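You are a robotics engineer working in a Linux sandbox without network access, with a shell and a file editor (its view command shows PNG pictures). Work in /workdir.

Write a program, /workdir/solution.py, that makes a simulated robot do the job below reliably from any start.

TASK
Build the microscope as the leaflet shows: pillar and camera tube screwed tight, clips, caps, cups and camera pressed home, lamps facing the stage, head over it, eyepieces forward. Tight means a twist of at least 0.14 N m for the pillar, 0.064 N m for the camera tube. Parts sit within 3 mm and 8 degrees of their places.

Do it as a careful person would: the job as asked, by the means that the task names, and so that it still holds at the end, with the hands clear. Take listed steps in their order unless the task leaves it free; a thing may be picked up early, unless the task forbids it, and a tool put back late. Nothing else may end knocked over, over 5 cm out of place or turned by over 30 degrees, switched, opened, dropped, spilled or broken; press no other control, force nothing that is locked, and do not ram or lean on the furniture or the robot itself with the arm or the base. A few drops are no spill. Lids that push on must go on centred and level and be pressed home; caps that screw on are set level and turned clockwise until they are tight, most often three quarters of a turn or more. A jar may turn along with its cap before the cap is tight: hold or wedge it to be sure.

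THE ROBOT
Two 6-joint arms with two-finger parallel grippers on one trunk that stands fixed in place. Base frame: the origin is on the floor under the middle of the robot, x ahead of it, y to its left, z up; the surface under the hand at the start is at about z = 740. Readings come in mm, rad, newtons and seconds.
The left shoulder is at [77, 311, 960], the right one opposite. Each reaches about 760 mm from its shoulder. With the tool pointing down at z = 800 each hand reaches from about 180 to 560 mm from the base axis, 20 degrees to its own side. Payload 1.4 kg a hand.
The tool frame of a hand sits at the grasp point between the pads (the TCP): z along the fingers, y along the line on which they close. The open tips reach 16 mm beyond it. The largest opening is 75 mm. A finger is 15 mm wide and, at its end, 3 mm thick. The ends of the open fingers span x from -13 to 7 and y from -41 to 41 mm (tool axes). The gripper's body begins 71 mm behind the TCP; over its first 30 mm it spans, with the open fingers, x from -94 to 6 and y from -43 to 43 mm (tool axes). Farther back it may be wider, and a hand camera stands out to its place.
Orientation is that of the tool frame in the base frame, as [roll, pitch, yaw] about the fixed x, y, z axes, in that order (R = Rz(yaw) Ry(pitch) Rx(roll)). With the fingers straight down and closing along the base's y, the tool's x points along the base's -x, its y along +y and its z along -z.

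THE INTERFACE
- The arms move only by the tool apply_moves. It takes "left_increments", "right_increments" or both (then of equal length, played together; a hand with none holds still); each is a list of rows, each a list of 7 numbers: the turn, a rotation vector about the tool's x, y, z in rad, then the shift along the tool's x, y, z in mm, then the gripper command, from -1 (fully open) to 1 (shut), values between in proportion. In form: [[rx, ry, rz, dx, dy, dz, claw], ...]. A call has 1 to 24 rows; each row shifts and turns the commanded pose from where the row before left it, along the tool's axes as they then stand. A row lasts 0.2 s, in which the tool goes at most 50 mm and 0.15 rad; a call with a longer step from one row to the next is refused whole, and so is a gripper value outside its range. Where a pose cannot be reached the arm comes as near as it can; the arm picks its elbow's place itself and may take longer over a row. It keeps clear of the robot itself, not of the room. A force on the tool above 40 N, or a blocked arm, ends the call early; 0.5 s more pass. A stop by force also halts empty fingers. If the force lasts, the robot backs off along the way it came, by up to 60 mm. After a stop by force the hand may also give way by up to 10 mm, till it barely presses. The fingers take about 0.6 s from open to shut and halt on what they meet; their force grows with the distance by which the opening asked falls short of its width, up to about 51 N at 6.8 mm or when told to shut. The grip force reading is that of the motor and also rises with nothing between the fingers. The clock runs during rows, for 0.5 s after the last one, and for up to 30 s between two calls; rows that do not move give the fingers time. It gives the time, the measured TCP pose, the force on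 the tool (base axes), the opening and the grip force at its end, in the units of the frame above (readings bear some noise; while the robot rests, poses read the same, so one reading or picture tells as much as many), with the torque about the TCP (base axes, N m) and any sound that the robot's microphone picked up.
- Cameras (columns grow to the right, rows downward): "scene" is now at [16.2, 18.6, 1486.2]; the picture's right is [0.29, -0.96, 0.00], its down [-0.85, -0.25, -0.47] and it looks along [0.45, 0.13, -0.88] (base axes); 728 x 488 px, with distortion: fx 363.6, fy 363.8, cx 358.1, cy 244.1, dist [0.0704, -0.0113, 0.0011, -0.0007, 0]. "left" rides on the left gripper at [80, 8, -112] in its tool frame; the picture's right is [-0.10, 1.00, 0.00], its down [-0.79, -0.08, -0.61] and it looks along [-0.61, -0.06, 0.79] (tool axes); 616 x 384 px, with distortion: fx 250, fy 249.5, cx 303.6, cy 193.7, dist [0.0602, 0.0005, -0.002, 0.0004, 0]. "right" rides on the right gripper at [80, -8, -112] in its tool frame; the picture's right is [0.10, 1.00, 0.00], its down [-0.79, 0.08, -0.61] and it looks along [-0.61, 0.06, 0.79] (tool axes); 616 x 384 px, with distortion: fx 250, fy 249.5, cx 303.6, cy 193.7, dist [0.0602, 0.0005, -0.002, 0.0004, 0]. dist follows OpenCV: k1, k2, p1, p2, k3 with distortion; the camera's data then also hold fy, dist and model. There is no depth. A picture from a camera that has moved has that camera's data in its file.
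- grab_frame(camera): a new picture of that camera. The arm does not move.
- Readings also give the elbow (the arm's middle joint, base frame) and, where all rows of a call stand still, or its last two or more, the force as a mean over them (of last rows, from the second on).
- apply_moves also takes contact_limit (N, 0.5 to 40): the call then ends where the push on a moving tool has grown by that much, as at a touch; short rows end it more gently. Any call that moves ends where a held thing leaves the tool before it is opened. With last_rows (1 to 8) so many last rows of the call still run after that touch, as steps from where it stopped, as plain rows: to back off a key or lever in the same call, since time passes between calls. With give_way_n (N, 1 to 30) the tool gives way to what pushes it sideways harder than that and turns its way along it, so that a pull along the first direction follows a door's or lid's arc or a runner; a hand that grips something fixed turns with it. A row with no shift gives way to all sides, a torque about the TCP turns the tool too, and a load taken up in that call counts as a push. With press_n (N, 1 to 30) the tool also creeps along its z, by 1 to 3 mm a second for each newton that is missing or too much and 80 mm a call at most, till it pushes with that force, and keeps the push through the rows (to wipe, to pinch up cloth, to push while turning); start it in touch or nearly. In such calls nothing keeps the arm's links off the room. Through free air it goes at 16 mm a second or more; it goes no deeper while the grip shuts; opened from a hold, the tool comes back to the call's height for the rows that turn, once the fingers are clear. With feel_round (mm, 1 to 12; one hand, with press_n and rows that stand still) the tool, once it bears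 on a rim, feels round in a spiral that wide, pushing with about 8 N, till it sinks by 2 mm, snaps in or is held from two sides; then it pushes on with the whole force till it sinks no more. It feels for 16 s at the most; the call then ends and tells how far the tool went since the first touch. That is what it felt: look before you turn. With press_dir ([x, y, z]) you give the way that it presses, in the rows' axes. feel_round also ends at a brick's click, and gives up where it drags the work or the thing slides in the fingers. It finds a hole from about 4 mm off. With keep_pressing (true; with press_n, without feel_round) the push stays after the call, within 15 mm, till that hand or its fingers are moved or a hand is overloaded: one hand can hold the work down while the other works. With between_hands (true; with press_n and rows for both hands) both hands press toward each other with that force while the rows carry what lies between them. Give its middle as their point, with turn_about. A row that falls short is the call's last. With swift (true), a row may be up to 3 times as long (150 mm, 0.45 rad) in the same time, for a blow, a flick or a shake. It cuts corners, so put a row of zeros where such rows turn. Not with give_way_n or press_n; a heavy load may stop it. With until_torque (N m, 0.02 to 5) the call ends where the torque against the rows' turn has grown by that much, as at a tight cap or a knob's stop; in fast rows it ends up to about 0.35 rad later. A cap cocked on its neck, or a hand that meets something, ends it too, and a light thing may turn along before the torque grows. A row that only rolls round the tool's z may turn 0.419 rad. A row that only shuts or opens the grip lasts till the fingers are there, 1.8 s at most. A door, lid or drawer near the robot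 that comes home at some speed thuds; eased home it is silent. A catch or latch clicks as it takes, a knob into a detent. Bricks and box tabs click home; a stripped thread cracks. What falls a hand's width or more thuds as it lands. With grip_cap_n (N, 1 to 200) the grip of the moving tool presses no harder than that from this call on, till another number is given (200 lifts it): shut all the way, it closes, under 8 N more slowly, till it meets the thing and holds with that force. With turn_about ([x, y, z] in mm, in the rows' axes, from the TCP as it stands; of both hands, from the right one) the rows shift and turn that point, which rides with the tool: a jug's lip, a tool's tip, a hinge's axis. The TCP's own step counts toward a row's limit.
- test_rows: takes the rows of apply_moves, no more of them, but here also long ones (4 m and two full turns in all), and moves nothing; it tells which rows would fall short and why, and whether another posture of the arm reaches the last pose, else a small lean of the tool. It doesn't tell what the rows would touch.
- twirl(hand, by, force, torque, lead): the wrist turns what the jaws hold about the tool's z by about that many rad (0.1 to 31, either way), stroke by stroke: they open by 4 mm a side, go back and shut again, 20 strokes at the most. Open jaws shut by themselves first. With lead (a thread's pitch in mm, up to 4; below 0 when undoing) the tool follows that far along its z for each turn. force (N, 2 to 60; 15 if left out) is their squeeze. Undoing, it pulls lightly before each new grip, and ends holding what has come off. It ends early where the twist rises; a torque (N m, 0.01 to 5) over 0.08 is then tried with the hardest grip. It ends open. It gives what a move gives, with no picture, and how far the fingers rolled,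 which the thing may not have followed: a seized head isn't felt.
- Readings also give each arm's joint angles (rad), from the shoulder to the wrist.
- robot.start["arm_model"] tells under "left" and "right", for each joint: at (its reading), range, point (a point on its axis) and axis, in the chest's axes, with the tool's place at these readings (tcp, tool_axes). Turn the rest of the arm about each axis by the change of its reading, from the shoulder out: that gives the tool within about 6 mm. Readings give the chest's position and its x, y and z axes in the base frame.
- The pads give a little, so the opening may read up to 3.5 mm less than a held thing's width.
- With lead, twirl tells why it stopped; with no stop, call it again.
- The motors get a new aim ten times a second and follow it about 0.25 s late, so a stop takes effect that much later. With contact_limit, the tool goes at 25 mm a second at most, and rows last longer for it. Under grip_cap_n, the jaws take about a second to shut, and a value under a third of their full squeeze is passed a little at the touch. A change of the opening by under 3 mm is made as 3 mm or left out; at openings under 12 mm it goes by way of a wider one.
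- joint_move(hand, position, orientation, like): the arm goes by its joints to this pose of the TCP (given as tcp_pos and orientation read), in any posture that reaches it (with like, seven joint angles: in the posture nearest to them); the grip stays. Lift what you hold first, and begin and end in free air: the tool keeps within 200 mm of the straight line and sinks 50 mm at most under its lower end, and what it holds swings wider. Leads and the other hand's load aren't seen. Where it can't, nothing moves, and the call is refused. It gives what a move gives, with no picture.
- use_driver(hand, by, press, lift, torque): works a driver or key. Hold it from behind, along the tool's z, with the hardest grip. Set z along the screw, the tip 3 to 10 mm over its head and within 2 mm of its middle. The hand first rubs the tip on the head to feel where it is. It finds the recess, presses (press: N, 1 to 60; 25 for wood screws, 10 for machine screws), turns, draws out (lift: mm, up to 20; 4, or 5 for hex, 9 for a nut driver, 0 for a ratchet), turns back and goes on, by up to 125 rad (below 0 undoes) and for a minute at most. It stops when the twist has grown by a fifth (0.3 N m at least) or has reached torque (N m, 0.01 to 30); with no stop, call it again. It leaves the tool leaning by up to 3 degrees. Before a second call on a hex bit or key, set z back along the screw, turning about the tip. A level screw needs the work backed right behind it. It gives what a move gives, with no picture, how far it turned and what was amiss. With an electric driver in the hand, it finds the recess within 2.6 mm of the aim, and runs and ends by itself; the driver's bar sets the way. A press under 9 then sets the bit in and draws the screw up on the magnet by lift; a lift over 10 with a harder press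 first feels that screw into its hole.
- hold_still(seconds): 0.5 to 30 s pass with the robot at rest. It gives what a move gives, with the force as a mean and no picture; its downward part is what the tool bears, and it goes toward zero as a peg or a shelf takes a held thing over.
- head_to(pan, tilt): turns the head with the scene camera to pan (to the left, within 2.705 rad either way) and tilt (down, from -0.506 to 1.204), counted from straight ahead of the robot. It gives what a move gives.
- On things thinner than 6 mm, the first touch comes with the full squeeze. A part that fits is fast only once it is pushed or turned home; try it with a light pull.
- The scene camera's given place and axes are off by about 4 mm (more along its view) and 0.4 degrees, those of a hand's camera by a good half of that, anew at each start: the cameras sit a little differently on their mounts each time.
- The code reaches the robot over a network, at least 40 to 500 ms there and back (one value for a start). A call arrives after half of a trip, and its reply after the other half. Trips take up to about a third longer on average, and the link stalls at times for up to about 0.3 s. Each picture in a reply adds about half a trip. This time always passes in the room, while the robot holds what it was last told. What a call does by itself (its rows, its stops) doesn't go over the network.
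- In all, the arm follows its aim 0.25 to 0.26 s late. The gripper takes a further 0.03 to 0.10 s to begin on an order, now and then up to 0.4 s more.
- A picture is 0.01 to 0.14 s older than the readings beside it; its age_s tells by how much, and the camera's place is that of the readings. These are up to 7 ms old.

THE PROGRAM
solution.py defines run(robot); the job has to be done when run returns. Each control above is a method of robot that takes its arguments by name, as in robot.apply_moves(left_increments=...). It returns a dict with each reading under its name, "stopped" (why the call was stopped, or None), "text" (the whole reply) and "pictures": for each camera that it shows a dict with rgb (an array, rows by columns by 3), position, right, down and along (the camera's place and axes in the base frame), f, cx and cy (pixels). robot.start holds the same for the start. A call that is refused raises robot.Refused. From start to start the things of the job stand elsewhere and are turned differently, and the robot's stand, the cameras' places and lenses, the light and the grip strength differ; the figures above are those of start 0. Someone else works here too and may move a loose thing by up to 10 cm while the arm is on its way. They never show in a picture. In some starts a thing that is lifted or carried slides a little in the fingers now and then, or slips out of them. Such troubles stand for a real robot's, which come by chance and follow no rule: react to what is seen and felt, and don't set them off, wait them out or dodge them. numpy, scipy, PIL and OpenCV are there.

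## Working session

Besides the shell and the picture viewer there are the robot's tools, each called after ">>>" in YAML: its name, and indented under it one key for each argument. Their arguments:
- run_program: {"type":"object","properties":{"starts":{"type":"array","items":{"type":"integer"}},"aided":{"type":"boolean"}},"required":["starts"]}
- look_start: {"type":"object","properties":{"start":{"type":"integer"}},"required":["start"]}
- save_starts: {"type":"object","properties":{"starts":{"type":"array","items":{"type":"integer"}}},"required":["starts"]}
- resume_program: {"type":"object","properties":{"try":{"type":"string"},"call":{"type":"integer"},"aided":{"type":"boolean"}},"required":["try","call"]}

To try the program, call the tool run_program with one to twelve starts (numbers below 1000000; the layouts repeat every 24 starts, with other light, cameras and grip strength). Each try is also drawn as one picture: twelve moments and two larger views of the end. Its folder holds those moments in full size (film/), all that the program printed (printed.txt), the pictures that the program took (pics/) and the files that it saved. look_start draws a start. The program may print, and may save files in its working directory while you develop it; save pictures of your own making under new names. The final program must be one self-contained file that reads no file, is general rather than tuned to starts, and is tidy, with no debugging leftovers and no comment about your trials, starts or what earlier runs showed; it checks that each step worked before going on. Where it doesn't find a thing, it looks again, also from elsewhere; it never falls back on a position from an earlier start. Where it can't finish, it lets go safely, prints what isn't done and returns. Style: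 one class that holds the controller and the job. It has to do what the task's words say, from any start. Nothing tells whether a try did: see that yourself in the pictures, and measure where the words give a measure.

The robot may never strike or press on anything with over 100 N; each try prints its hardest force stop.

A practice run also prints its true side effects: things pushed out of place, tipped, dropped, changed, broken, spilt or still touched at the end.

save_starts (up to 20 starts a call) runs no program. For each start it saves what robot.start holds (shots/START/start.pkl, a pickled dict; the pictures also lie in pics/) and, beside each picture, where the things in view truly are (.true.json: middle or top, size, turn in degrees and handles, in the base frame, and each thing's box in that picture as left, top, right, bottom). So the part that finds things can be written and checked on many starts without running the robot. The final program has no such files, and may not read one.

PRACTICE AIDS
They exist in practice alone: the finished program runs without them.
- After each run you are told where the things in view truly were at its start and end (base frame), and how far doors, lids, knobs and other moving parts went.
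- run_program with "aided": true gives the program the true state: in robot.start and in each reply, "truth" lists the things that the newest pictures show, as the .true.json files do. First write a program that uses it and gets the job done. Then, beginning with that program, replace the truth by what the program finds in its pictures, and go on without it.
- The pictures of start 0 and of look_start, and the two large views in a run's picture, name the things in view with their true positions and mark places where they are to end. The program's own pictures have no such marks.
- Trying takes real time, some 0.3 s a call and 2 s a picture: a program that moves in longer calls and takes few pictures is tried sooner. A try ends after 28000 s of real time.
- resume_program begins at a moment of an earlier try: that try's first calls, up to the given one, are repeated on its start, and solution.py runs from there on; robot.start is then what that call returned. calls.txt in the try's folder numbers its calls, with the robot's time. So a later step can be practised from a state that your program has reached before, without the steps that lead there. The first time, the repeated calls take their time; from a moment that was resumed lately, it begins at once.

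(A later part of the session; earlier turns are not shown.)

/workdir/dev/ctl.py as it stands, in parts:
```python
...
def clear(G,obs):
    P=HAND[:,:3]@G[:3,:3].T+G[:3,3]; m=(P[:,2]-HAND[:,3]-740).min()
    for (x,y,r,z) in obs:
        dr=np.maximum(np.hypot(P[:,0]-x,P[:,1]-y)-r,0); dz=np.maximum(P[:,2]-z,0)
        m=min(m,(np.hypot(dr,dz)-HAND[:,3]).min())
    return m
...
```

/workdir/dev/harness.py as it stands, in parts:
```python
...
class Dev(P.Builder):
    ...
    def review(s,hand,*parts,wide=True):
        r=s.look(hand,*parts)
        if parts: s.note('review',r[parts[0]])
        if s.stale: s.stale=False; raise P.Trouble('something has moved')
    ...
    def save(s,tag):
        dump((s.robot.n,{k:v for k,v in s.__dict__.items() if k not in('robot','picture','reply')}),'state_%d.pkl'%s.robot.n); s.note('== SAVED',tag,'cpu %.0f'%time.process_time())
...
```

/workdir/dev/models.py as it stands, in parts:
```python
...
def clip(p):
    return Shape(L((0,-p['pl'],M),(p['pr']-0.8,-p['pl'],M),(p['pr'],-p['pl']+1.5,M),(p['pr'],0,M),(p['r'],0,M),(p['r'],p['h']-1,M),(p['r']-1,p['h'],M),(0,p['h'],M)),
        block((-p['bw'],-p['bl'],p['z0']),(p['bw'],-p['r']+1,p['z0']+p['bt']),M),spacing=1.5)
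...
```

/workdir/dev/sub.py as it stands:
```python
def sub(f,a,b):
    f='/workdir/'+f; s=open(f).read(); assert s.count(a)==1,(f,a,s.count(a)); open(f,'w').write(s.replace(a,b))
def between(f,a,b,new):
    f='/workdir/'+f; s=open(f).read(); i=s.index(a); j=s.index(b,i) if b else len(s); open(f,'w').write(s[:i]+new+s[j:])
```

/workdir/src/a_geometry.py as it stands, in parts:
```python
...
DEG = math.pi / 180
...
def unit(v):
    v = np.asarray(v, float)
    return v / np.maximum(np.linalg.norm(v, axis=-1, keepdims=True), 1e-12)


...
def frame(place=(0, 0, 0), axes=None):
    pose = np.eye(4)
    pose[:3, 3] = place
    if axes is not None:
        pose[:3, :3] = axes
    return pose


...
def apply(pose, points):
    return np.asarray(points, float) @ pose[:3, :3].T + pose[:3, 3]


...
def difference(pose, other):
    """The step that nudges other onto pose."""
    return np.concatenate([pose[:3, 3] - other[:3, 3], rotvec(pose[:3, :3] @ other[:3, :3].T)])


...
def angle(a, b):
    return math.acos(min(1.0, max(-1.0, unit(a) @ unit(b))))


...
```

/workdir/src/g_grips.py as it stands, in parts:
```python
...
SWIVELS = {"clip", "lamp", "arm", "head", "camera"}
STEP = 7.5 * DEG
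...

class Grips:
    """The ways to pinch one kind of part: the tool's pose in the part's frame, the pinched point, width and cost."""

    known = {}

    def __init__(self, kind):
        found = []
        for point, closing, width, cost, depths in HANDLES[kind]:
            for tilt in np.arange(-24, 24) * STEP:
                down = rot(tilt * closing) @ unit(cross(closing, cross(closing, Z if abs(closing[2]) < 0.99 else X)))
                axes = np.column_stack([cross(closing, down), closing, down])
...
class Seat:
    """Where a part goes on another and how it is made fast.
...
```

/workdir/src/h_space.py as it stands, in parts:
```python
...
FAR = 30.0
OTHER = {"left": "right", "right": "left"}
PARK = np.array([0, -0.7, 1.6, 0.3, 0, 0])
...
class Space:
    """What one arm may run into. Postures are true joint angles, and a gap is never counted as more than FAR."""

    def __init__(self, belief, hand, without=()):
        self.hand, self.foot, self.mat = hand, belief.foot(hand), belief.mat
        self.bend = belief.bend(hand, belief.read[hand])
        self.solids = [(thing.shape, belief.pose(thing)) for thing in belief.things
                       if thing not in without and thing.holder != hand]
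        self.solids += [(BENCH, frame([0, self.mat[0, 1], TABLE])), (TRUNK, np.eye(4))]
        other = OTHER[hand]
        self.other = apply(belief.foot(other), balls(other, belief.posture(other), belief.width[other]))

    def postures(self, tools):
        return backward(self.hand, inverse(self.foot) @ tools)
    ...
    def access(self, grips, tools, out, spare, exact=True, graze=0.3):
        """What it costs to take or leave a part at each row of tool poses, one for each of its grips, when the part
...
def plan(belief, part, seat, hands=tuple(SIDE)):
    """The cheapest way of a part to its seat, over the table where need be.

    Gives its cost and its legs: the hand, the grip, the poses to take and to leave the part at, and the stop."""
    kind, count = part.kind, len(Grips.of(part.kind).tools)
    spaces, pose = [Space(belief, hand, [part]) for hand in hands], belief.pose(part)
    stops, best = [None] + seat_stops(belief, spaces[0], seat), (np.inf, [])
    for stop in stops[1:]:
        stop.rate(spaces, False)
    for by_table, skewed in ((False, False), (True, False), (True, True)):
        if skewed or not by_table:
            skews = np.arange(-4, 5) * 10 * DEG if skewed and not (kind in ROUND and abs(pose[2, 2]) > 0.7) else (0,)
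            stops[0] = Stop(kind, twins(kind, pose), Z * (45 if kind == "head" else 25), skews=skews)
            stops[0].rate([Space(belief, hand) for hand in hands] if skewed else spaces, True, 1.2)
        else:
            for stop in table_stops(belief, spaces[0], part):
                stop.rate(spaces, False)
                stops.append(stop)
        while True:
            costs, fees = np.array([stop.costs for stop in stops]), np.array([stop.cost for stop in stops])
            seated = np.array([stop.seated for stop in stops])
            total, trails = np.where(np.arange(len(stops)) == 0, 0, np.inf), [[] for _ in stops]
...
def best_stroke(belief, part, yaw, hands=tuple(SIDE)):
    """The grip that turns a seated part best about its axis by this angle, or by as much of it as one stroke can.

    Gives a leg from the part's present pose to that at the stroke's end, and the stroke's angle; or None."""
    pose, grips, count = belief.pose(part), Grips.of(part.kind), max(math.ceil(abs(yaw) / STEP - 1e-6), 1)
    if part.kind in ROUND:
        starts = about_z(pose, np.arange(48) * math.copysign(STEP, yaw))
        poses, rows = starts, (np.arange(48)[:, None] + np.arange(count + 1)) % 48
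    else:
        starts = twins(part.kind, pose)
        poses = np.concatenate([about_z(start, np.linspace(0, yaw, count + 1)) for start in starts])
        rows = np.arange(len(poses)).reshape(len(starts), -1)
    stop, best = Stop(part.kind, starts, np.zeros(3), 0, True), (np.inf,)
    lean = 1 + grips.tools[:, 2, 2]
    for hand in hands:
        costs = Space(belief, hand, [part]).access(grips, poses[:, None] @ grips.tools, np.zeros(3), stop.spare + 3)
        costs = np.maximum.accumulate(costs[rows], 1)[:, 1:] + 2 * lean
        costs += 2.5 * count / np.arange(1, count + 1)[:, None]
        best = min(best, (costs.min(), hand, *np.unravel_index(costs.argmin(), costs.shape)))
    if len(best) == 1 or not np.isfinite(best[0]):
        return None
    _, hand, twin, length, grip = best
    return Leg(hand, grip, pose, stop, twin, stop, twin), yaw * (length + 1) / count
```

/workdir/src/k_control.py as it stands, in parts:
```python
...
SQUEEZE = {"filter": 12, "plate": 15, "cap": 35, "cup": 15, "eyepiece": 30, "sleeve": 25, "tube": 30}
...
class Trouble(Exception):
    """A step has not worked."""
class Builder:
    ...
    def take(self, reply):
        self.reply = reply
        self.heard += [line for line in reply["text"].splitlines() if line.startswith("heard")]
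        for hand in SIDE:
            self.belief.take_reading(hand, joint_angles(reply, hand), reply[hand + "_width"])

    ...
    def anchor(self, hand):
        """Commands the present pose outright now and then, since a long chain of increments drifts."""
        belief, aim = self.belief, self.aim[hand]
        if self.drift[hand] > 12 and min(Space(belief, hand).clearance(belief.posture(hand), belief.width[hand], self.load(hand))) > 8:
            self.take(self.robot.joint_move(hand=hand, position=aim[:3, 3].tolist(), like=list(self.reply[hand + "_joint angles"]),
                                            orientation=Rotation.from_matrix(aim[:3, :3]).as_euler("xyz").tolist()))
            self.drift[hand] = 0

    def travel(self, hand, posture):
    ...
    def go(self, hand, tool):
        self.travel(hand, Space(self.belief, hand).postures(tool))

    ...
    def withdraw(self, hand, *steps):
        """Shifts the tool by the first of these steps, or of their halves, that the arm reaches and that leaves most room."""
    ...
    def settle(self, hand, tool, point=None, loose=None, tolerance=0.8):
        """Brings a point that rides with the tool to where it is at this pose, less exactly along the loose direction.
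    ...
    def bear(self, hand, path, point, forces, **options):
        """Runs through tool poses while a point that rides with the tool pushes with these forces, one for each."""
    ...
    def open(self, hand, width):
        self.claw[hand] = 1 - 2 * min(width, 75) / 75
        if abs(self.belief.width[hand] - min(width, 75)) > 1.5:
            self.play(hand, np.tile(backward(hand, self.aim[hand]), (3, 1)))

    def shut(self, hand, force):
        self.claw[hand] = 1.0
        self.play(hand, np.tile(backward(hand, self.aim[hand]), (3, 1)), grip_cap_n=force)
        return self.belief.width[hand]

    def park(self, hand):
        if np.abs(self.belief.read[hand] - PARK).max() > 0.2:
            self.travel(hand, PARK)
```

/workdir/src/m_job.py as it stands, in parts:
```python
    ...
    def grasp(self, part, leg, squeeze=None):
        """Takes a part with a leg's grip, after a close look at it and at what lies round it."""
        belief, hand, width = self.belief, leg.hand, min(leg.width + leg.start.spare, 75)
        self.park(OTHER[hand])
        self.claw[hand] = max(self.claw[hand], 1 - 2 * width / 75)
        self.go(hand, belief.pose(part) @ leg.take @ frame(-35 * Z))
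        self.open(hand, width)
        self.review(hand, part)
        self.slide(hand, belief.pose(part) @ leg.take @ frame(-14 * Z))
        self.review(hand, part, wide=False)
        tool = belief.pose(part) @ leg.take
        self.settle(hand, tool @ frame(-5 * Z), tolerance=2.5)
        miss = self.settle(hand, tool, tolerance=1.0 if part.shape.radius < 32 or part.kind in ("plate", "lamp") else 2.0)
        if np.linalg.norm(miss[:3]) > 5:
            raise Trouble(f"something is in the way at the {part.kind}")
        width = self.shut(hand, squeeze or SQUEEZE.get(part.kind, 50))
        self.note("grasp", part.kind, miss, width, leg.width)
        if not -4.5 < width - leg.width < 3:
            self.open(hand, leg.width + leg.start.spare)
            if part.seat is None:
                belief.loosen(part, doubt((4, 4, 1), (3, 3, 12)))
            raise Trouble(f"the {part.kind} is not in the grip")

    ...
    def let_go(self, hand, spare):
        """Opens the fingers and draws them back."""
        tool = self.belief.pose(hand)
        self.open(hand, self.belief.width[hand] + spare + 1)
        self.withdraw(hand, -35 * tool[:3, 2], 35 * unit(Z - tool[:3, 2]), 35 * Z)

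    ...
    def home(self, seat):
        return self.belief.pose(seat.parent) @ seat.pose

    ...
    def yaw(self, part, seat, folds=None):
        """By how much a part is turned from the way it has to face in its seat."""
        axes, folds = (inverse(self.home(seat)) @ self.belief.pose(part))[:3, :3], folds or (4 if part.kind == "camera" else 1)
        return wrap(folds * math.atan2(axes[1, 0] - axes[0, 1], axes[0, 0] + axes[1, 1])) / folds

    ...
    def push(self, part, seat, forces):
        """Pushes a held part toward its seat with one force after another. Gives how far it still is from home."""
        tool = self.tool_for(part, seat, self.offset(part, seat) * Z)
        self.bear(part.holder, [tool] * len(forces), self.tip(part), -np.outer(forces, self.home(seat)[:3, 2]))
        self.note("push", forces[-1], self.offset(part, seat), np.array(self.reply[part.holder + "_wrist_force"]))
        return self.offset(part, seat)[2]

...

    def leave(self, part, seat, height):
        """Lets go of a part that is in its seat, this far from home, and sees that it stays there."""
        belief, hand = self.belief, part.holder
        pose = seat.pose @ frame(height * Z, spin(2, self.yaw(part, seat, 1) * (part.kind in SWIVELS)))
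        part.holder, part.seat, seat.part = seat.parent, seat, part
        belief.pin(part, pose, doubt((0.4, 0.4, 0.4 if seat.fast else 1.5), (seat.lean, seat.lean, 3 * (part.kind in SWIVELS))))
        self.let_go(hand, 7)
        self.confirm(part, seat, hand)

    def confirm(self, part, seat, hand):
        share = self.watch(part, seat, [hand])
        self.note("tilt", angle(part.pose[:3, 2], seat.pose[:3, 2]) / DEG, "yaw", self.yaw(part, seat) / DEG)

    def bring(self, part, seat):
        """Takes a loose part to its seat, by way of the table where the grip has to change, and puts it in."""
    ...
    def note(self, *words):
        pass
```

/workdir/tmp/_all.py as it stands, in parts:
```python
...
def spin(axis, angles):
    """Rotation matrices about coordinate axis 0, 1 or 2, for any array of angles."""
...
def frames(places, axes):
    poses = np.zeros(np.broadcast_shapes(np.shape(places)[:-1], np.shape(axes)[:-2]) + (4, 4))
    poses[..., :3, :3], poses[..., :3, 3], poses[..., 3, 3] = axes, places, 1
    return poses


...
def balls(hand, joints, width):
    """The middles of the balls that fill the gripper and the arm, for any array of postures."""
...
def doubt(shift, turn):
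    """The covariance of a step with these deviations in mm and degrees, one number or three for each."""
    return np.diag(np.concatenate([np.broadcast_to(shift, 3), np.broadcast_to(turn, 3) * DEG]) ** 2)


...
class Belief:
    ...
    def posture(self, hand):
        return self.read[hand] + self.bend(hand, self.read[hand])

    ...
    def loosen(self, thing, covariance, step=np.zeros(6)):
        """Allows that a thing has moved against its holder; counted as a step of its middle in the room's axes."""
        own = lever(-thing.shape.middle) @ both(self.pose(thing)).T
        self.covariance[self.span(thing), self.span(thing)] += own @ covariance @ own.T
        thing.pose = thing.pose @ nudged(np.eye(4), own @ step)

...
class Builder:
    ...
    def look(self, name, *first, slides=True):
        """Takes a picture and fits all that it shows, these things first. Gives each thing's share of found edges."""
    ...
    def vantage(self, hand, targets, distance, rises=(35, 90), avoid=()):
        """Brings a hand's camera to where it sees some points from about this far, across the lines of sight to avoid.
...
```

```bash
cd /workdir/runs; for s in 17 21; do echo "=== $s"; cut -c1-170 031_start$s/log.txt | sed -n '/SAVED pillar/,$p' | grep -v -E "review|poised|dipped|push 0 |tilt [0-9.]+ yaw -?0.00$" | head -110; done
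```

```text
=== 17
190 == SAVED pillar cpu 10
190 plan sleeve 1.00 ((left 59.92))
201 grasp sleeve [-0.7 0.2 -0.6|-0.1 0.2 0.4] 31.00 32.00
203 held 0.85 31.00 ~[1.  3.5 0.7] tilt 1/2 yaw -97.0 z 790.0
205 held 0.85 31.00 ~[ 1.2 -1.4 -0.5] tilt 2/3 yaw -175.0 z 969.0
211 watch ((0.79 0.57) (0.84 0.61)) [ -2.98  -4.37 159.79] sd [0.53 0.42 0.36] ~[-0.7 -0.2  0.6] tilt 2/2 yaw -175.0 z 964.0
214 push 3 [  0.12  -1.11 144.01] [ 1.4 -0.1  1.3]
216 watch ((0.80 0.57) (0.86 0.59)) [ -0.12  -0.87 143.07] sd [0.48 0.39 0.4 ] ~[-0.5 -0.5  0.9] tilt 1/1 yaw -177.0 z 947.0
219 lowered 2.00 [  0.01  -0.95 103.77] [-0.4 -0.1  2.9]
220 lowered 2.00 [ 0.3  -0.54 66.71] [ 2.3 -1.   1. ]
221 lowered 2.00 [ 0.22 -0.86 30.67] [2.6 0.3 2.3]
222 lowered 2.00 [0.53 0.02 0.17] [-2.1  0.5  6.5]
223 push 3.00 [0.59 0.22 0.51] [-3.7  0.6  5.4]
227 watch ((0.84 0.75)) [-0.08  0.24  0.51] sd [0.38 0.31 0.45] ~[0.5 0.1 0.5] tilt 0/0 yaw -178.0 z 805.0
227 == SAVED sleeve cpu 12
227 plan arm 8.64 ((left 15.00) (left 37.62))
237 grasp arm [0.7 0.4 -0.2|0.2 0.8 0.2] 42.30 44.40
239 held 0.67 42.30 ~[1.4 1.8 1.6] tilt 2/3 yaw 166.0 z 771.0
241 held 0.67 42.30 ~[1.4 2.7 1.9] tilt 2/3 yaw -180.0 z 772.0
249 down [-1.0 2.9 -0.5|0.6 0.0 0.2]
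252 plan arm 2.75 ((left 37.57))
263 grasp arm [-0.8 -0.1 -1.5|0.2 0.3 0.0] 42.60 44.40
265 held 0.72 42.60 ~[0.5 2.1 0.2] tilt 0/0 yaw -178.0 z 778.0
268 held 0.75 42.60 ~[-0.6  0.4  0.4] tilt 2/2 yaw -90.0 z 956.0
273 watch ((0.63 0.73) (0.76 None)) [-1.11 -4.16 83.09] sd [0.49 0.67 0.54] ~[-0.2  1.   0.6] tilt 2/2 yaw -90.0 z 947.0
276 push 3 [-0.49  0.09 67.96] [ 1.7  0.6 -0.2]
278 watch ((0.65 0.82) (0.75 None)) [-0.4  -0.28 67.78] sd [0.45 0.61 0.51] ~[-0.6  0.4  1.6] tilt 1/1 yaw -90.0 z 930.0
281 lowered 2.00 [-0.3  -0.46 24.25] [ 1.4 -0.3 -0.9]
282 lowered 2.00 [-0.37  0.4   1.26] [ 1.4 -2.6  5.3]
283 lowered 5.00 [-0.23  0.39  1.32] [-1.7  0.2  3.7]
284 lowered 5.00 [ 0.37 -0.21 -0.05] [ 0.  -0.5  5.9]
285 push 6.00 [ 0.32 -0.03  0.07] [-0.2 -0.9  7.4]
289 watch ((0.76 0.63)) [0.16 0.26 0.57] sd [0.33 0.31 0.51] ~[ 0.3  0.3 -0.2] tilt 1/1 yaw -90.0 z 863.0
289 tilt 0.75 yaw -0.15
289 == SAVED arm cpu 18
289 plan cap 5.74 ((right 45.00) (left 45.10))
305 grasp cap [-0.2 -0.2 -0.4|-0.2 1.1 -0.0] 24.90 26.00
307 held 0.84 24.90 ~[ 1.6 -3.6  1.8] tilt 1/0 yaw -152.0 z 770.0
311 held 0.85 24.90 ~[-1.7  1.9 -0.1] tilt 0/2 yaw -60.0 z 767.0
315 down [-0.2 -1.6 0.1|-0.8 -0.0 -0.4]
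318 plan cap 4.58 ((right 37.50) (left 45.15))
328 grasp cap [0.7 0.1 -0.0|-0.0 0.2 0.2] 24.90 26.00
330 held 0.86 24.90 ~[-1.8  0.5 -1. ] tilt 0/1 yaw -61.0 z 771.0
333 held 0.86 24.90 ~[-1.9  0.7 -0. ] tilt 0/1 yaw -76.0 z 769.0
338 down [0.0 -0.6 -1.1|-0.2 -0.1 -0.1]
341 plan cap 4.78 ((right 37.50) (left 45.18))
348 grasp cap [0.2 0.0 -0.6|-0.1 0.2 -0.2] 24.90 26.00
350 held 0.84 24.90 ~[-2.6 -0.2 -1. ] tilt 0/1 yaw -76.0 z 770.0
353 held 0.84 24.90 ~[-2.6 -0.9 -0.5] tilt 1/1 yaw -106.0 z 769.0
356 down [-1.2 -2.2 -1.2|-0.5 0.3 -0.1]
359 plan cap 4.81 ((right 45.00) (left 37.71))
371 grasp cap [-0.0 0.8 -0.3|0.0 -0.6 -0.3] 24.90 26.00
373 held 0.86 24.90 ~[-1.7 -1.5 -1. ] tilt 0/0 yaw -106.0 z 771.0
376 held 0.75 24.90 ~[-3.3 -0.2 -0.9] tilt 0/1 yaw -77.0 z 770.0
383 down [0.0 0.3 -0.3|0.0 -0.3 0.1]
386 plan cap 6.65 ((right 37.50) (right 97.70))
397 grasp cap [0.3 0.6 -0.4|0.6 -0.3 0.0] 24.90 26.00
399 held 0.82 24.90 ~[-4.  -1.  -1.8] tilt 4/0 yaw -76.0 z 769.0
403 held 0.85 24.90 ~[-3.6 -4.4 -1.4] tilt 88/86 yaw -8.0 z 774.0
417 down [1.4 1.6 5.1|-0.2 -0.2 0.1]
420 TROUBLE the cap cannot be taken the right way
423 plan cap 1.25 ((right 97.71))
436 grasp cap [0.0 -0.0 0.1|0.1 -0.3 -0.2] 24.90 26.00
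438 held 0.85 24.90 ~[-2.9 -3.5 -0.6] tilt 89/90 yaw 0.0 z 777.0
442 held 0.82 24.90 ~[-0.9 -1.   2.1] tilt 1/2 yaw -103.0 z 947.0
446 watch ((0.77 0.69) (0.81 0.74)) [ 0.46  1.21 15.44] sd [0.31 0.48 0.41] ~[-0.5 -0.4  2.6] tilt 2/2 yaw -104.0 z 942.0
454 push 3 [ 0.35 -0.59  2.36] [-1.9 -0.4  3.4]
456 watch ((0.79 0.82) (0.80 0.67)) [-0.1  -0.22  3.26] sd [0.29 0.45 0.41] ~[-1.  -0.9  2.5] tilt 1/1 yaw -103.0 z 930.0
458 push 6.00 [-0.04 -1.33  3.44] [-1.1 -0.8  4.4]
   SOUND 459 heard: snap snap
   STOP 459 stopped in row 3 (right hand): the arm was blocked; the commanded pose is now the measured one
459 TROUBLE the right arm stopped: stopped in row 3 (right hand): the arm was blocked; the commanded pose is now the measured one
   STOP 461 stopped in row 24 (right hand): the arm was blocked (hand on something outside); the commanded pose is now the measured one
Traceback (most recent call last):
  File "solution.py", line 15, in run
    try: b.fill(seat); break
         ~~~~~~^^^^^^
  File "/workdir/runs/031_start17/prog.py", line 1928, in fill
    self.bring(min(parts, key=lambda part: plan(self.belief, part, seat)[0] if len(parts) > 1 else 0), seat)
    ~~~~~~~~~~^^^^^^^^^^^^^^^^^^^^^^^^^^^^^^^^^^^^^^^^^^^^^^^^^^^^^^^^^^^^^^^^^^^^^^^^^^^^^^^^^^^^^^^^^^^^^^
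  File "/workdir/runs/031_start17/prog.py", line 1826, in bring
    self.press(part, seat)
    ~~~~~~~~~~^^^^^^^^^^^^
  File "/workdir/runs/031_start17/prog.py", line 1783, in press
    self.push(part, seat, np.linspace(before, force, 4)[1:])
    ~~~~~~~~~^^^^^^^^^^^^^^^^^^^^^^^^^^^^^^^^^^^^^^^^^^^^^^^
  File "/workdir/runs/031_start17/prog.py", line 1740, in push
    self.bear(part.holder, [tool] * len(forces), self.tip(part), -np.outer(forces, self.home(seat)[:3, 2]))
    ~~~~~~~~~^^^^^^^^^^^^^^^^^^^^^^^^^^^^^^^^^^^^^^^^^^^^^^^^^^^^^^^^^^^^^^^^^^^^^^^^^^^^^^^^^^^^^^^^^^^^^^
  File "/workdir/runs/031_start17/prog.py", line 1517, in bear
    self.play(hand, np.array(aims), **options)
    ~~~~~~~~~^^^^^^^^^^^^^^^^^^^^^^^^^^^^^^^^^
  File "<string>", line 64, in play
  File "/workdir/runs/031_start17/prog.py", line 1369, in play
    raise Trouble(f"the {hand} arm stopped: {self.reply['stopped'] or 'out of reach'}")
prog.Trouble: the right arm stopped: stopped in row 3 (right hand): the arm was blocked; the commanded pose is now the measured one

During handling of the above exception, another exception occurred:

Traceback (most recent call last):
  File "solution.py", line 16, in run
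    except P.Trouble as e: b.note('TROUBLE',e); b.recover()
                                                ~~~~~~~~~^^
  File "/workdir/runs/031_start17/prog.py", line 1919, in recover
    self.put_aside(part)
    ~~~~~~~~~~~~~~^^^^^^
  File "/workdir/runs/031_start17/prog.py", line 1690, in put_aside
    self.set_down(part, stop, goal)
    ~~~~~~~~~~~~~^^^^^^^^^^^^^^^^^^
  File "/workdir/runs/031_start17/prog.py", line 1668, in set_down
=== 21
184 == SAVED pillar cpu 11
184 plan sleeve 4.23 ((left 60.00) (right 60.12))
198 grasp sleeve [0.2 -0.8 -1.4|0.5 0.3 0.2] 30.80 32.00
200 held 0.85 30.80 ~[0.7 4.1 1.8] tilt 0/1 yaw -92.0 z 790.0
203 held 0.86 30.80 ~[-1.1 -2.1 -0.4] tilt 1/2 yaw 152.0 z 790.0
207 down [-3.1 0.9 -0.4|0.7 0.1 -0.1]
210 plan sleeve 1.01 ((left 59.82))
219 grasp sleeve [-0.5 1.1 -1.0|0.1 0.3 0.1] 30.80 32.00
221 held 0.85 30.80 ~[-1.8 -2.3 -0.9] tilt 1/1 yaw 152.0 z 794.0
223 held 0.81 30.80 ~[ 0.7 -0.7  1.5] tilt 1/2 yaw 170.0 z 966.0
228 watch ((0.83 0.59) (0.84 0.58)) [ -3.46  -3.97 161.14] sd [0.54 0.43 0.37] ~[-1.3  0.   1. ] tilt 1/2 yaw 170.0 z 965.0
231 push 3 [ -0.94  -3.14 137.76] [ 0.6 -0.3  0.7]
232 SLID 0.70 0.82 [0.8 -0.4 -0.9|-1.0 -3.9 0.0]
233 watch ((0.82 0.55) (0.85 0.56)) [ -0.48   0.27 137.34] sd [0.51 0.43 0.45] ~[-0.8 -0.1  0.2] tilt 3/2 yaw 172.0 z 942.0
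236 lowered 2.00 [ 0.9  -1.82 97.1 ] [ 2.  -1.3  0.8]
237 lowered 2.00 [-0.69 -1.54 58.11] [-1.4  0.5  1.7]
238 lowered 2.00 [-1.3  -1.31 19.15] [ 1.4 -1.4  1.1]
239 lowered 2.00 [-0.34 -0.21  5.15] [-1.5  0.4  5.1]
240 lowered 5.00 [-0.23  0.06  4.54] [-6.5  3.5  7.7]
241 lowered 8.00 [0.32 0.07 4.03] [-9.7  4.8  9.6]
242 lowered 11.00 [0.26 0.1  2.96] [-8.2  4.3 12.6]
243 lowered 11.00 [ 0.63 -0.67  1.06] [-10.1   5.   15.3]
244 push 12.00 [ 0.7  -0.45  0.77] [-8.1  2.9 14.9]
248 watch ((0.85 0.71)) [-0.19  0.11  0.43] sd [0.37 0.31 0.42] ~[0.4 0.2 0.4] tilt 0/0 yaw 173.0 z 805.0
248 == SAVED sleeve cpu 17
248 plan arm 5.67 ((left 30.00) (left 52.74))
256 grasp arm [-0.7 0.3 -0.6|0.3 0.6 0.1] 42.30 44.40
258 held 0.82 42.30 ~[-0.3  0.5  0.9] tilt 2/3 yaw 151.0 z 773.0
260 held 0.83 42.30 ~[ 0.3  2.2 -0.3] tilt 2/3 yaw -180.0 z 773.0
269 down [-2.4 -0.2 -0.0|0.4 1.2 0.1]
272 plan arm 1.55 ((left 52.77))
283 grasp arm [-0.7 0.4 -0.3|-0.8 -0.0 -0.4] 42.70 44.40
285 held 0.58 42.70 ~[-0.3  1.9  0.2] tilt 1/1 yaw -177.0 z 777.0
288 held 0.66 42.70 ~[-0.2  0.6  2.8] tilt 2/2 yaw -97.0 z 954.0
293 watch ((0.70 0.78) (0.65 None)) [-1.03 -4.31 85.37] sd [0.49 0.72 0.53] ~[-1.2  0.1  1.3] tilt 1/1 yaw -96.0 z 948.0
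300 push 3 [ 0.56 -1.41 64.94] [ 1.3 -0.2 -1.9]
302 watch ((0.64 0.80) (0.67 None)) [-0.01 -0.49 65.51] sd [0.4  0.58 0.5 ] ~[-1.8 -0.1  1.6] tilt 1/0 yaw -96.0 z 927.0
305 lowered 2.00 [ 0.55 -0.74 21.92] [ 2.3 -1.9 -0.7]
306 lowered 2.00 [-0.08  0.25  0.8 ] [ 1.8 -2.9  5.7]
307 push 3.00 [-0.38  0.48  0.92] [-3.4  2.5  4.5]
311 watch ((0.77 0.67)) [ 0.23 -0.03  0.86] sd [0.35 0.32 0.51] ~[-0.7  0.3  0. ] tilt 1/1 yaw -96.0 z 863.0
311 tilt 0.61 yaw -0.17
311 == SAVED arm cpu 24
311 plan cap 4.83 ((right 30.00) (left 45.21))
325 grasp cap [0.1 0.3 -0.4|-0.3 0.4 0.2] 24.70 26.00
327 held 0.87 24.70 ~[-1.5 -3.7 -1.5] tilt 2/0 yaw -95.0 z 770.0
331 held 0.85 24.70 ~[-0.5 -1.3 -1.5] tilt 0/2 yaw 45.0 z 770.0
335 down [-2.6 -3.2 -1.5|-0.7 0.6 -0.1]
338 plan cap 1.84 ((right 52.74))
347 grasp cap [0.0 -0.5 -0.2|0.2 -0.1 -0.1] 25.00 26.00
349 held 0.86 25.00 ~[-2.1 -1.7 -0.7] tilt 1/1 yaw 45.0 z 771.0
353 held 0.86 25.00 ~[-1.4 -1.2  1.6] tilt 0/2 yaw 9.0 z 949.0
358 watch ((0.82 0.62) (0.73 0.47)) [-0.51 -1.15 10.36] sd [0.4  0.4  0.34] ~[-1.3 -1.2  1.1] tilt 1/1 yaw 9.0 z 938.0
365 push 3 [-0.39  1.11  6.08] [-0.7 -0.8  5.4]
378 push 3 [ 0.04  0.57 -0.18] [-3.1 -2.6  5.3]
379 SLID 0.69 0.79 [2.0 -1.1 1.7|0.0 -0.3 -0.0]
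380 watch ((0.82 0.66) (0.69 0.53)) [0.92 1.71 1.48] sd [0.41 0.41 0.35] ~[ 0.7 -1.8  0.3] tilt 1/1 yaw 8.0 z 930.0
   SOUND 383 heard: snap snap
383 push 6.00 [1.1  1.75 0.35] [-0.8 -0.9 10.3]
384 push 0.00 [1.38 1.62 0.85] [-2.5 -1.8  2.9]
387 watch ((0.85 0.46)) [0.11 0.28 0.39] sd [0.36 0.34 0.31] ~[ 0.3 -0.3  0.2] tilt 0/0 yaw 8.0 z 929.0
387 == SAVED cap cpu 30
387 plan head 1.04 ((right 45.73))
396 grasp head [-0.7 0.4 -0.9|-0.0 0.6 -0.2] 55.90 56.00
398 held 0.60 55.80 ~[-0.7 -3.6  0.4] tilt 3/4 yaw -104.0 z 839.0
400 held 0.62 55.80 ~[-1.1 -1.4  1.1] tilt 2/2 yaw -96.0 z 919.0
405 watch ((0.59 0.51) (0.65 None)) [ 7.74 -6.77 33.52] sd [0.42 0.42 0.36] ~[-0.7 -1.5  0.9] tilt 1/1 yaw -96.0 z 918.0
409 push 3 [ 3.35 -2.48 13.92] [ 1.   0.3 -3.7]
411 watch ((0.63 0.65) (0.73 0.62)) [ 2.78 -0.33 13.77] sd [0.41 0.39 0.3 ] ~[-0.3 -1.2  0.8] tilt 1/1 yaw -96.0 z 898.0
414 lowered 2.00 [ 3.3   1.48 -1.04] [2.  4.3 3.3]
415 push 3.00 [ 2.54  2.22 -0.03] [-0.7 -0.4 -0.4]
419 watch ((0.73 None)) [ 0.34 -0.02 -0.66] sd [0.39 0.36 0.45] ~[-0.7 -0.4 -0.4] tilt 1/1 yaw -96.0 z 884.0
419 tilt 0.26 yaw -0.19
419 == SAVED head cpu 36
419 plan tube 1.11 ((right 68.36))
429 grasp tube [-0.1 -0.1 -0.1|-0.1 0.2 0.0] 29.10 30.00
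431 held 0.78 29.10 ~[-2.4 -2.8 -1.5] tilt 91/90 yaw -99.0 z 781.0
434 held 0.80 29.10 ~[-1.2 -1.3  0.9] tilt 0/1 yaw -95.0 z 954.0
438 watch ((0.74 0.71) (0.83 0.78)) [ 0.83 -1.23  6.9 ] sd [0.28 0.52 0.3 ] ~[-1.1 -1.4  0.9] tilt 1/2 yaw -95.0 z 943.0
456 push 3 [-0.59  0.52  4.12] [0.4 0.3 4.1]
458 watch ((0.64 0.25) (0.82 0.78)) [-0.64  0.37  4.09] sd [0.27 0.5  0.3 ] ~[-1.4 -1.3  1.1] tilt 1/1 yaw -95.0 z 940.0
463 watch ((0.82 0.70)) [-0.02  0.28  3.64] sd [0.28 0.39 0.36] ~[-0.   0.9  0.1] tilt 1/1 yaw -95.0 z 940.0
463 stroke tube right -200.00 -103.70 52.71 [ 0. -0. 25.]
476 grasp tube [-0.3 0.4 -0.2|-0.5 0.8 0.5] 29.10 30.00
480 twist (0.04 0.10) 0.29 ((us arm 862.00 -97.00) (e head 884.00 -98.00) (pillar 849.00 -112.00) (a tube 940.00 161.00))
487 twist (0.03 0.06) 0.58 ((us arm 862.00 -97.00) (e head 884.00 -99.00) (pillar 849.00 -112.00) (a tube 939.00 57.00))
494 twist (0.02 0.04) 0.86 ((us arm 862.00 -98.00) (e head 884.00 -100.00) (pillar 849.00 -112.00) (a tube 939.00 -46.00))
501 twist (0.07 0.06) 1.15 ((us arm 862.00 -99.00) (e head 884.00 -101.00) (pillar 849.00 -112.00) (a tube 939.00 -150.00))
508 twist (0.09 0.08) 1.44 ((us arm 862.00 -99.00) (e head 884.00 -101.00) (pillar 849.00 -112.00) (a tube 938.00 109.00))
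515 twist (0.05 0.11) 1.73 ((us arm 862.00 -99.00) (e head 884.00 -101.00) (pillar 849.00 -112.00) (a tube 938.00 6.00))
522 twist (0.04 0.10) 2.02 ((us arm 862.00 -99.00) (e head 884.00 -101.00) (pillar 849.00 -112.00) (a tube 938.00 -96.00))
529 twist (0.05 0.07) 2.30 ((us arm 862.00 -100.00) (e head 884.00 -102.00) (pillar 849.00 -112.00) (a tube 938.00 160.00))
536 twist (0.09 0.08) 2.59 ((us arm 862.00 -101.00) (e head 884.00 -103.00) (pillar 849.00 -112.00) (a tube 937.00 58.00))
543 twist (0.07 0.14) 2.88 ((us arm 862.00 -102.00) (e head 884.00 -104.00) (pillar 849.00 -112.00) (a tube 937.00 -44.00))
550 twist (0.05 0.22) 3.17 ((us arm 862.00 -104.00) (e head 884.00 -130.00) (pillar 849.00 -112.00) (a tube 937.00 -128.00))
   STOP 554 stopped in row 11 (right hand): the held thing left the tool; the commanded pose is now the measured one
554 TROUBLE the right arm stopped: stopped in row 11 (right hand): the held thing left the tool; the commanded pose is now the measured one
558 stroke tube left -200.00 -125.93 45.71 [ 0. -0. 17.]
564 TROUBLE something is in the way at the tube
567 stroke tube left -200.00 -125.93 45.71 [ 0. -0. 17.]
584 grasp tube [0.1 -0.8 0.0|-0.7 0.6 -0.3] 0.00 30.00
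585 TROUBLE the tube is not in the grip
588 == SAVED tube cpu 44
588 plan camera 1.17 ((left 38.44))
598 grasp camera [0.3 -0.4 0.7|0.3 0.5 -0.4] 37.40 38.00
600 held 0.64 37.40 ~[-2.5 -2.  -1. ] tilt 1/0 yaw -58.0 z 779.0
603 held 0.73 37.40 ~[ 0.8 -0.9  1.2] tilt 0/0 yaw 84.0 z 985.0
608 watch ((0.49 0.15) (0.75 0.10)) [-0.33 -3.6   9.36] sd [0.51 0.79 0.51] ~[-0.4 -0.8  1.6] tilt 0/0 yaw 84.0 z 980.0
612 push 3 [-2.06 -3.25 -9.21] [ 0.9 -2.9  4.8]
614 watch ((0.50 0.11) (0.73 0.10)) [-2.09 -3.43 -9.04] sd [0.46 0.74 0.49] ~[-0.6 -0.4  1.2] tilt 1/1 yaw 84.0 z 962.0
```

```bash
cd /workdir/dev
python - <<'E'
from sub import *
sub('../src/h_space.py','''    """What one arm may run into. Postures are true joint angles, and a gap is never counted as more than FAR."""

    def __init__(self, belief, hand, without=()):''','''    """What one arm may run into. Postures are true joint angles, and a gap is never counted as more than FAR.

    For plans, the other arm is taken to be parked."""

    def __init__(self, belief, hand, without=(), parked=False):''')
sub('../src/h_space.py',"balls(other, belief.posture(other), belief.width[other]))","balls(other, PARK if parked else belief.posture(other), belief.width[other]))")
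sub('../src/h_space.py',"[Space(belief, hand, [part]) for hand in hands], belief.pose(part)","[Space(belief, hand, [part], True) for hand in hands], belief.pose(part)")
sub('../src/h_space.py',"[Space(belief, hand) for hand in hands] if skewed","[Space(belief, hand, (), True) for hand in hands] if skewed")
sub('../src/h_space.py',"costs = Space(belief, hand, [part]).access(grips, poses","costs = Space(belief, hand, [part], True).access(grips, poses")
sub('../src/k_control.py','''            self.take(self.robot.joint_move(hand=hand, position=aim[:3, 3].tolist(), like=list(self.reply[hand + "_joint angles"]),
                                            orientation=Rotation.from_matrix(aim[:3, :3]).as_euler("xyz").tolist()))
            self.drift[hand] = 0
''','''            with contextlib.suppress(self.robot.Refused):
                self.take(self.robot.joint_move(hand=hand, position=aim[:3, 3].tolist(), like=list(self.reply[hand + "_joint angles"]),
                                                orientation=Rotation.from_matrix(aim[:3, :3]).as_euler("xyz").tolist()))
                self.drift[hand] = 0
''')
open('../src/h_space.py','a').write('''
def best_stamp(belief, part, hands=tuple(SIDE)):
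    """The hand and the tool's pose, in a seated part's frame, that bring both fingertips to bear on its top; or None."""
    height, width = TOPS[part.kind]
    tilts = np.repeat(np.arange(-8, 9) * STEP, 24)
    axes = spin(2, np.tile(np.arange(24) * 2 * STEP, 17)) @ spin(1, math.pi + tilts)
    corners = np.column_stack([np.clip(2.2 + 40 * tilts, -3, 7.5), 0 * tilts, 16.2 + 0 * tilts])
    tools = frames(height * Z - (axes @ corners[..., None])[..., 0], axes)
    stamps = SimpleNamespace(widths=np.full(len(tools), width), costs=2 * tilts ** 2)
    pose = belief.pose(part)
    costs = np.array([Space(belief, hand, [part], True).access(stamps, (pose @ tools)[None], 12 * pose[:3, 2], 0)[0] for hand in hands])
    which, best = np.unravel_index(costs.argmin(), costs.shape)
    return (hands[which], tools[best]) if np.isfinite(costs.min()) else None

''')
sub('../src/g_grips.py','''

class Grips:''','''TOPS = {"clip": (14.5, 0), "cap": (16, 8), "camera": (36, 18), "cup": (13.5, 26)}


class Grips:''')
sub('../src/m_job.py','''    def leave(self, part, seat, height):''','''    def stamp(self, part, seat):
        """Presses a part that sits loosely on its seat home with the fingertips."""
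        belief, found = self.belief, best_stamp(self.belief, part)
        if found is None:
            raise Trouble(f"no hand can press the {part.kind} home")
        (hand, touch), (height, width), axis = found, TOPS[part.kind], self.home(seat)[:3, 2]
        self.note("stamp", hand, angle(touch[:3, 2], -Z) / DEG)
        self.park(OTHER[hand])
        self.claw[hand] = 1 - 2 * width / 75
        self.go(hand, belief.pose(part) @ frame(12 * Z) @ touch)
        self.review(hand, part, wide=False)
        top = apply(belief.pose(part), height * Z)
        self.settle(hand, belief.pose(part) @ frame(2.5 * Z) @ touch, top + 2.5 * axis, axis, 0.9)
        self.heard.clear()
        for force in range(3, 31, 3):
            self.bear(hand, [belief.pose(part) @ touch] * 3, top, -np.outer(force - np.arange(2, -1, -1), axis))
            self.note("stamped", force, difference(belief.pose(hand), belief.pose(part) @ touch), np.array(self.reply[hand + "_wrist_force"]))
            seat.fast = any("snap" in sound for sound in self.heard)
            if seat.fast:
                break
        self.bear(hand, [belief.pose(part) @ touch] * 4, top, -np.outer(np.linspace(force, 0, 5)[1:], axis))
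        self.withdraw(hand, 30 * axis, 30 * unit(axis - belief.pose(hand)[:3, 2]))
        if seat.fast:
            belief.pin(part, seat.pose @ frame(axes=spin(2, self.yaw(part, seat, 1))), doubt(0.4, (seat.lean, seat.lean, 3 * (part.kind in SWIVELS))))
        self.confirm(part, seat, hand)

    def leave(self, part, seat, height):''')
E
head -12 ../src/a_geometry.py; grep -n "def spin" -A8 ../src/a_geometry.py
```

```text
import math
from types import SimpleNamespace

import cv2
import numpy as np
from scipy.sparse.csgraph import dijkstra
from scipy.spatial import ConvexHull
from scipy.spatial.distance import cdist
from scipy.spatial.transform import Rotation

X, Y, Z = np.eye(3)
DEG = math.pi / 180Traceback (most recent call last):
  File "<stdin>", line 2, in <module>
  File "/workdir/dev/sub.py", line 2, in sub
    f='/workdir/'+f; s=open(f).read(); assert s.count(a)==1,(f,a,s.count(a)); open(f,'w').write(s.replace(a,b))
                       ~~~~^^^
FileNotFoundError: [Errno 2] No such file or directory: '/workdir/../src/h_space.py'
```

```bash
cd /workdir/dev; python - <<'E'
from sub import *
sub('src/a_geometry.py','import math\n','import contextlib\nimport math\n')
sub('src/h_space.py','''    """What one arm may run into. Postures are true joint angles, and a gap is never counted as more than FAR."""

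    def __init__(self, belief, hand, without=()):''','''    """What one arm may run into. Postures are true joint angles, and a gap is never counted as more than FAR.

    For plans, the other arm is taken to be parked."""

    def __init__(self, belief, hand, without=(), parked=False):''')
sub('src/h_space.py',"balls(other, belief.posture(other), belief.width[other]))","balls(other, PARK if parked else belief.posture(other), belief.width[other]))")
sub('src/h_space.py',"[Space(belief, hand, [part]) for hand in hands], belief.pose(part)","[Space(belief, hand, [part], True) for hand in hands], belief.pose(part)")
sub('src/h_space.py',"[Space(belief, hand) for hand in hands] if skewed","[Space(belief, hand, (), True) for hand in hands] if skewed")
sub('src/h_space.py',"costs = Space(belief, hand, [part]).access(grips, poses","costs = Space(belief, hand, [part], True).access(grips, poses")
sub('src/k_control.py','''            self.take(self.robot.joint_move(hand=hand, position=aim[:3, 3].tolist(), like=list(self.reply[hand + "_joint angles"]),
                                            orientation=Rotation.from_matrix(aim[:3, :3]).as_euler("xyz").tolist()))
            self.drift[hand] = 0
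''','''            with contextlib.suppress(self.robot.Refused):
                self.take(self.robot.joint_move(hand=hand, position=aim[:3, 3].tolist(), like=list(self.reply[hand + "_joint angles"]),
                                                orientation=Rotation.from_matrix(aim[:3, :3]).as_euler("xyz").tolist()))
                self.drift[hand] = 0
''')
open('../src/h_space.py','a').write('''
def best_stamp(belief, part, hands=tuple(SIDE)):
    """The hand and the tool's pose, in a seated part's frame, that bring both fingertips to bear on its top; or None."""
    height, width = TOPS[part.kind]
    tilts = np.repeat(np.arange(-8, 6) * STEP, 24)
    axes = spin(2, np.tile(np.arange(24) * 2 * STEP, 14)) @ spin(1, math.pi + tilts)
    corners = np.column_stack([np.clip(2.2 - 40 * tilts, -3, 7.5), 0 * tilts, 16.2 + 0 * tilts])
    tools = frames(height * Z - (axes @ corners[..., None])[..., 0], axes)
    stamps = SimpleNamespace(widths=np.full(len(tools), width), costs=2 * tilts ** 2)
    pose = belief.pose(part)
    costs = np.array([Space(belief, hand, [part], True).access(stamps, (pose @ tools)[None], 12 * pose[:3, 2], 0)[0] for hand in hands])
    which, best = np.unravel_index(costs.argmin(), costs.shape)
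    return (hands[which], tools[best]) if np.isfinite(costs.min()) else None

''')
sub('src/g_grips.py','''

class Grips:''','''TOPS = {"clip": (14.5, 0), "cap": (16, 8), "camera": (36, 18), "cup": (13.5, 26)}


class Grips:''')
sub('src/m_job.py','''    def leave(self, part, seat, height):''','''    def stamp(self, part, seat):
        """Presses a part that sits loosely on its seat home with the fingertips."""
        belief, found = self.belief, best_stamp(self.belief, part)
        if found is None:
            raise Trouble(f"no hand can press the {part.kind} home")
        (hand, touch), (height, width), axis = found, TOPS[part.kind], self.home(seat)[:3, 2]
        self.note("stamp", hand, angle(touch[:3, 2], -Z) / DEG)
        self.park(OTHER[hand])
        self.claw[hand] = 1 - 2 * width / 75
        self.go(hand, belief.pose(part) @ frame(12 * Z) @ touch)
        self.review(hand, part, wide=False)
        top = apply(belief.pose(part), height * Z)
        self.settle(hand, belief.pose(part) @ frame(2.5 * Z) @ touch, top + 2.5 * axis, axis, 0.9)
        self.heard.clear()
        for force in range(3, 31, 3):
            self.bear(hand, [belief.pose(part) @ touch] * 3, top, -np.outer(force - np.arange(2, -1, -1), axis))
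            self.note("stamped", force, difference(belief.pose(hand), belief.pose(part) @ touch), np.array(self.reply[hand + "_wrist_force"]))
            seat.fast = any("snap" in sound for sound in self.heard)
            if seat.fast:
                break
        self.bear(hand, [belief.pose(part) @ touch] * 4, top, -np.outer(np.linspace(force, 0, 5)[1:], axis))
        self.withdraw(hand, 30 * axis, 30 * unit(axis - belief.pose(hand)[:3, 2]))
        if seat.fast:
            belief.pin(part, seat.pose @ frame(axes=spin(2, self.yaw(part, seat, 1))), doubt(0.4, (seat.lean, seat.lean, 3 * (part.kind in SWIVELS))))
        self.confirm(part, seat, hand)

    def leave(self, part, seat, height):''')
sub('src/m_job.py','''        if not -4.5 < width - leg.width < 3:''','''        if not -4.5 - 6 * (part.kind == "cup") < width - leg.width < 3:''')
E
cat > cfg.py <<'E'
GROUPS=()
def before(b,P,np):
    import os
    S=int(os.getcwd().split('start')[-1].split('_')[0]); B=b.belief; v=S//24
    cups=[t for t in B.things if t.kind=='cup']; eyes=[t for t in B.things if t.kind=='eyepiece']
    seat=b.steps[12][0]; seat.parent=eyes[1]; cup=cups[0]
    if v==0:
        leg=P.plan(B,cup,seat)[1][0]; h=leg.hand
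        b.grasp(cup,leg,2)
        e=b.vantage(P.OTHER[h],[B.pose(cup)[:3,3]+7*P.Z],150,(35,80))
        for f in (2,3,4,6,9,15,30):
            w=b.shut(h,f); b.robot.hold_still(seconds=0.7); w2=b.shut(h,f); b.note('SQ',f,w,w2,b.reply[h+'_grasp_force']); b.look(h); b.look(P.OTHER[h])
        b.let_go(h,14); b.look(h); b.park(P.OTHER[h])
    P.SQUEEZE['cup']=[4,8,15,4,6,2.5][v]
    if v in (0,4,5):
        b.press=lambda part,seat:b.push(part,seat,[2,1,0])
    b.bring(cup,seat)
    if not seat.fast: b.stamp(cup,seat)
    b.save('cup')
    if v in (1,2,3,4):
        tube=[t for t in B.things if t.kind=='tube'][0]; cam=[t for t in B.things if t.kind=='camera'][0]
        base=B.things[0]; s=P.Seat('tube','base',(45,-60,P.DECK),1,1,3,0.5,drop=1.5); s.parent=base
        b.park('left'); b.park('right'); b.bring(tube,s); tube.pose=tube.pose.copy(); B.loosen(tube,P.doubt((2,2,0.2),0.5)); b.look('right',tube); b.look('left',tube)
        s=b.steps[10][0]; s.parent=tube
        if v in (3,4): del b.__dict__['press' if 'press' in b.__dict__ else 'heard']; b.heard=[]
        if v==3: b.press=lambda part,seat:b.push(part,seat,[2,1,0])
        b.bring(cam,s)
        if not s.fast: b.stamp(cam,s)
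        b.save('camera')
E
cd ..; python - <<'E'
import glob
src=''.join(open(f).read() for f in sorted(glob.glob('/workdir/src/[a-z]_*.py'))); compile(src,'x','exec')
E
```

```text
(no output)
```

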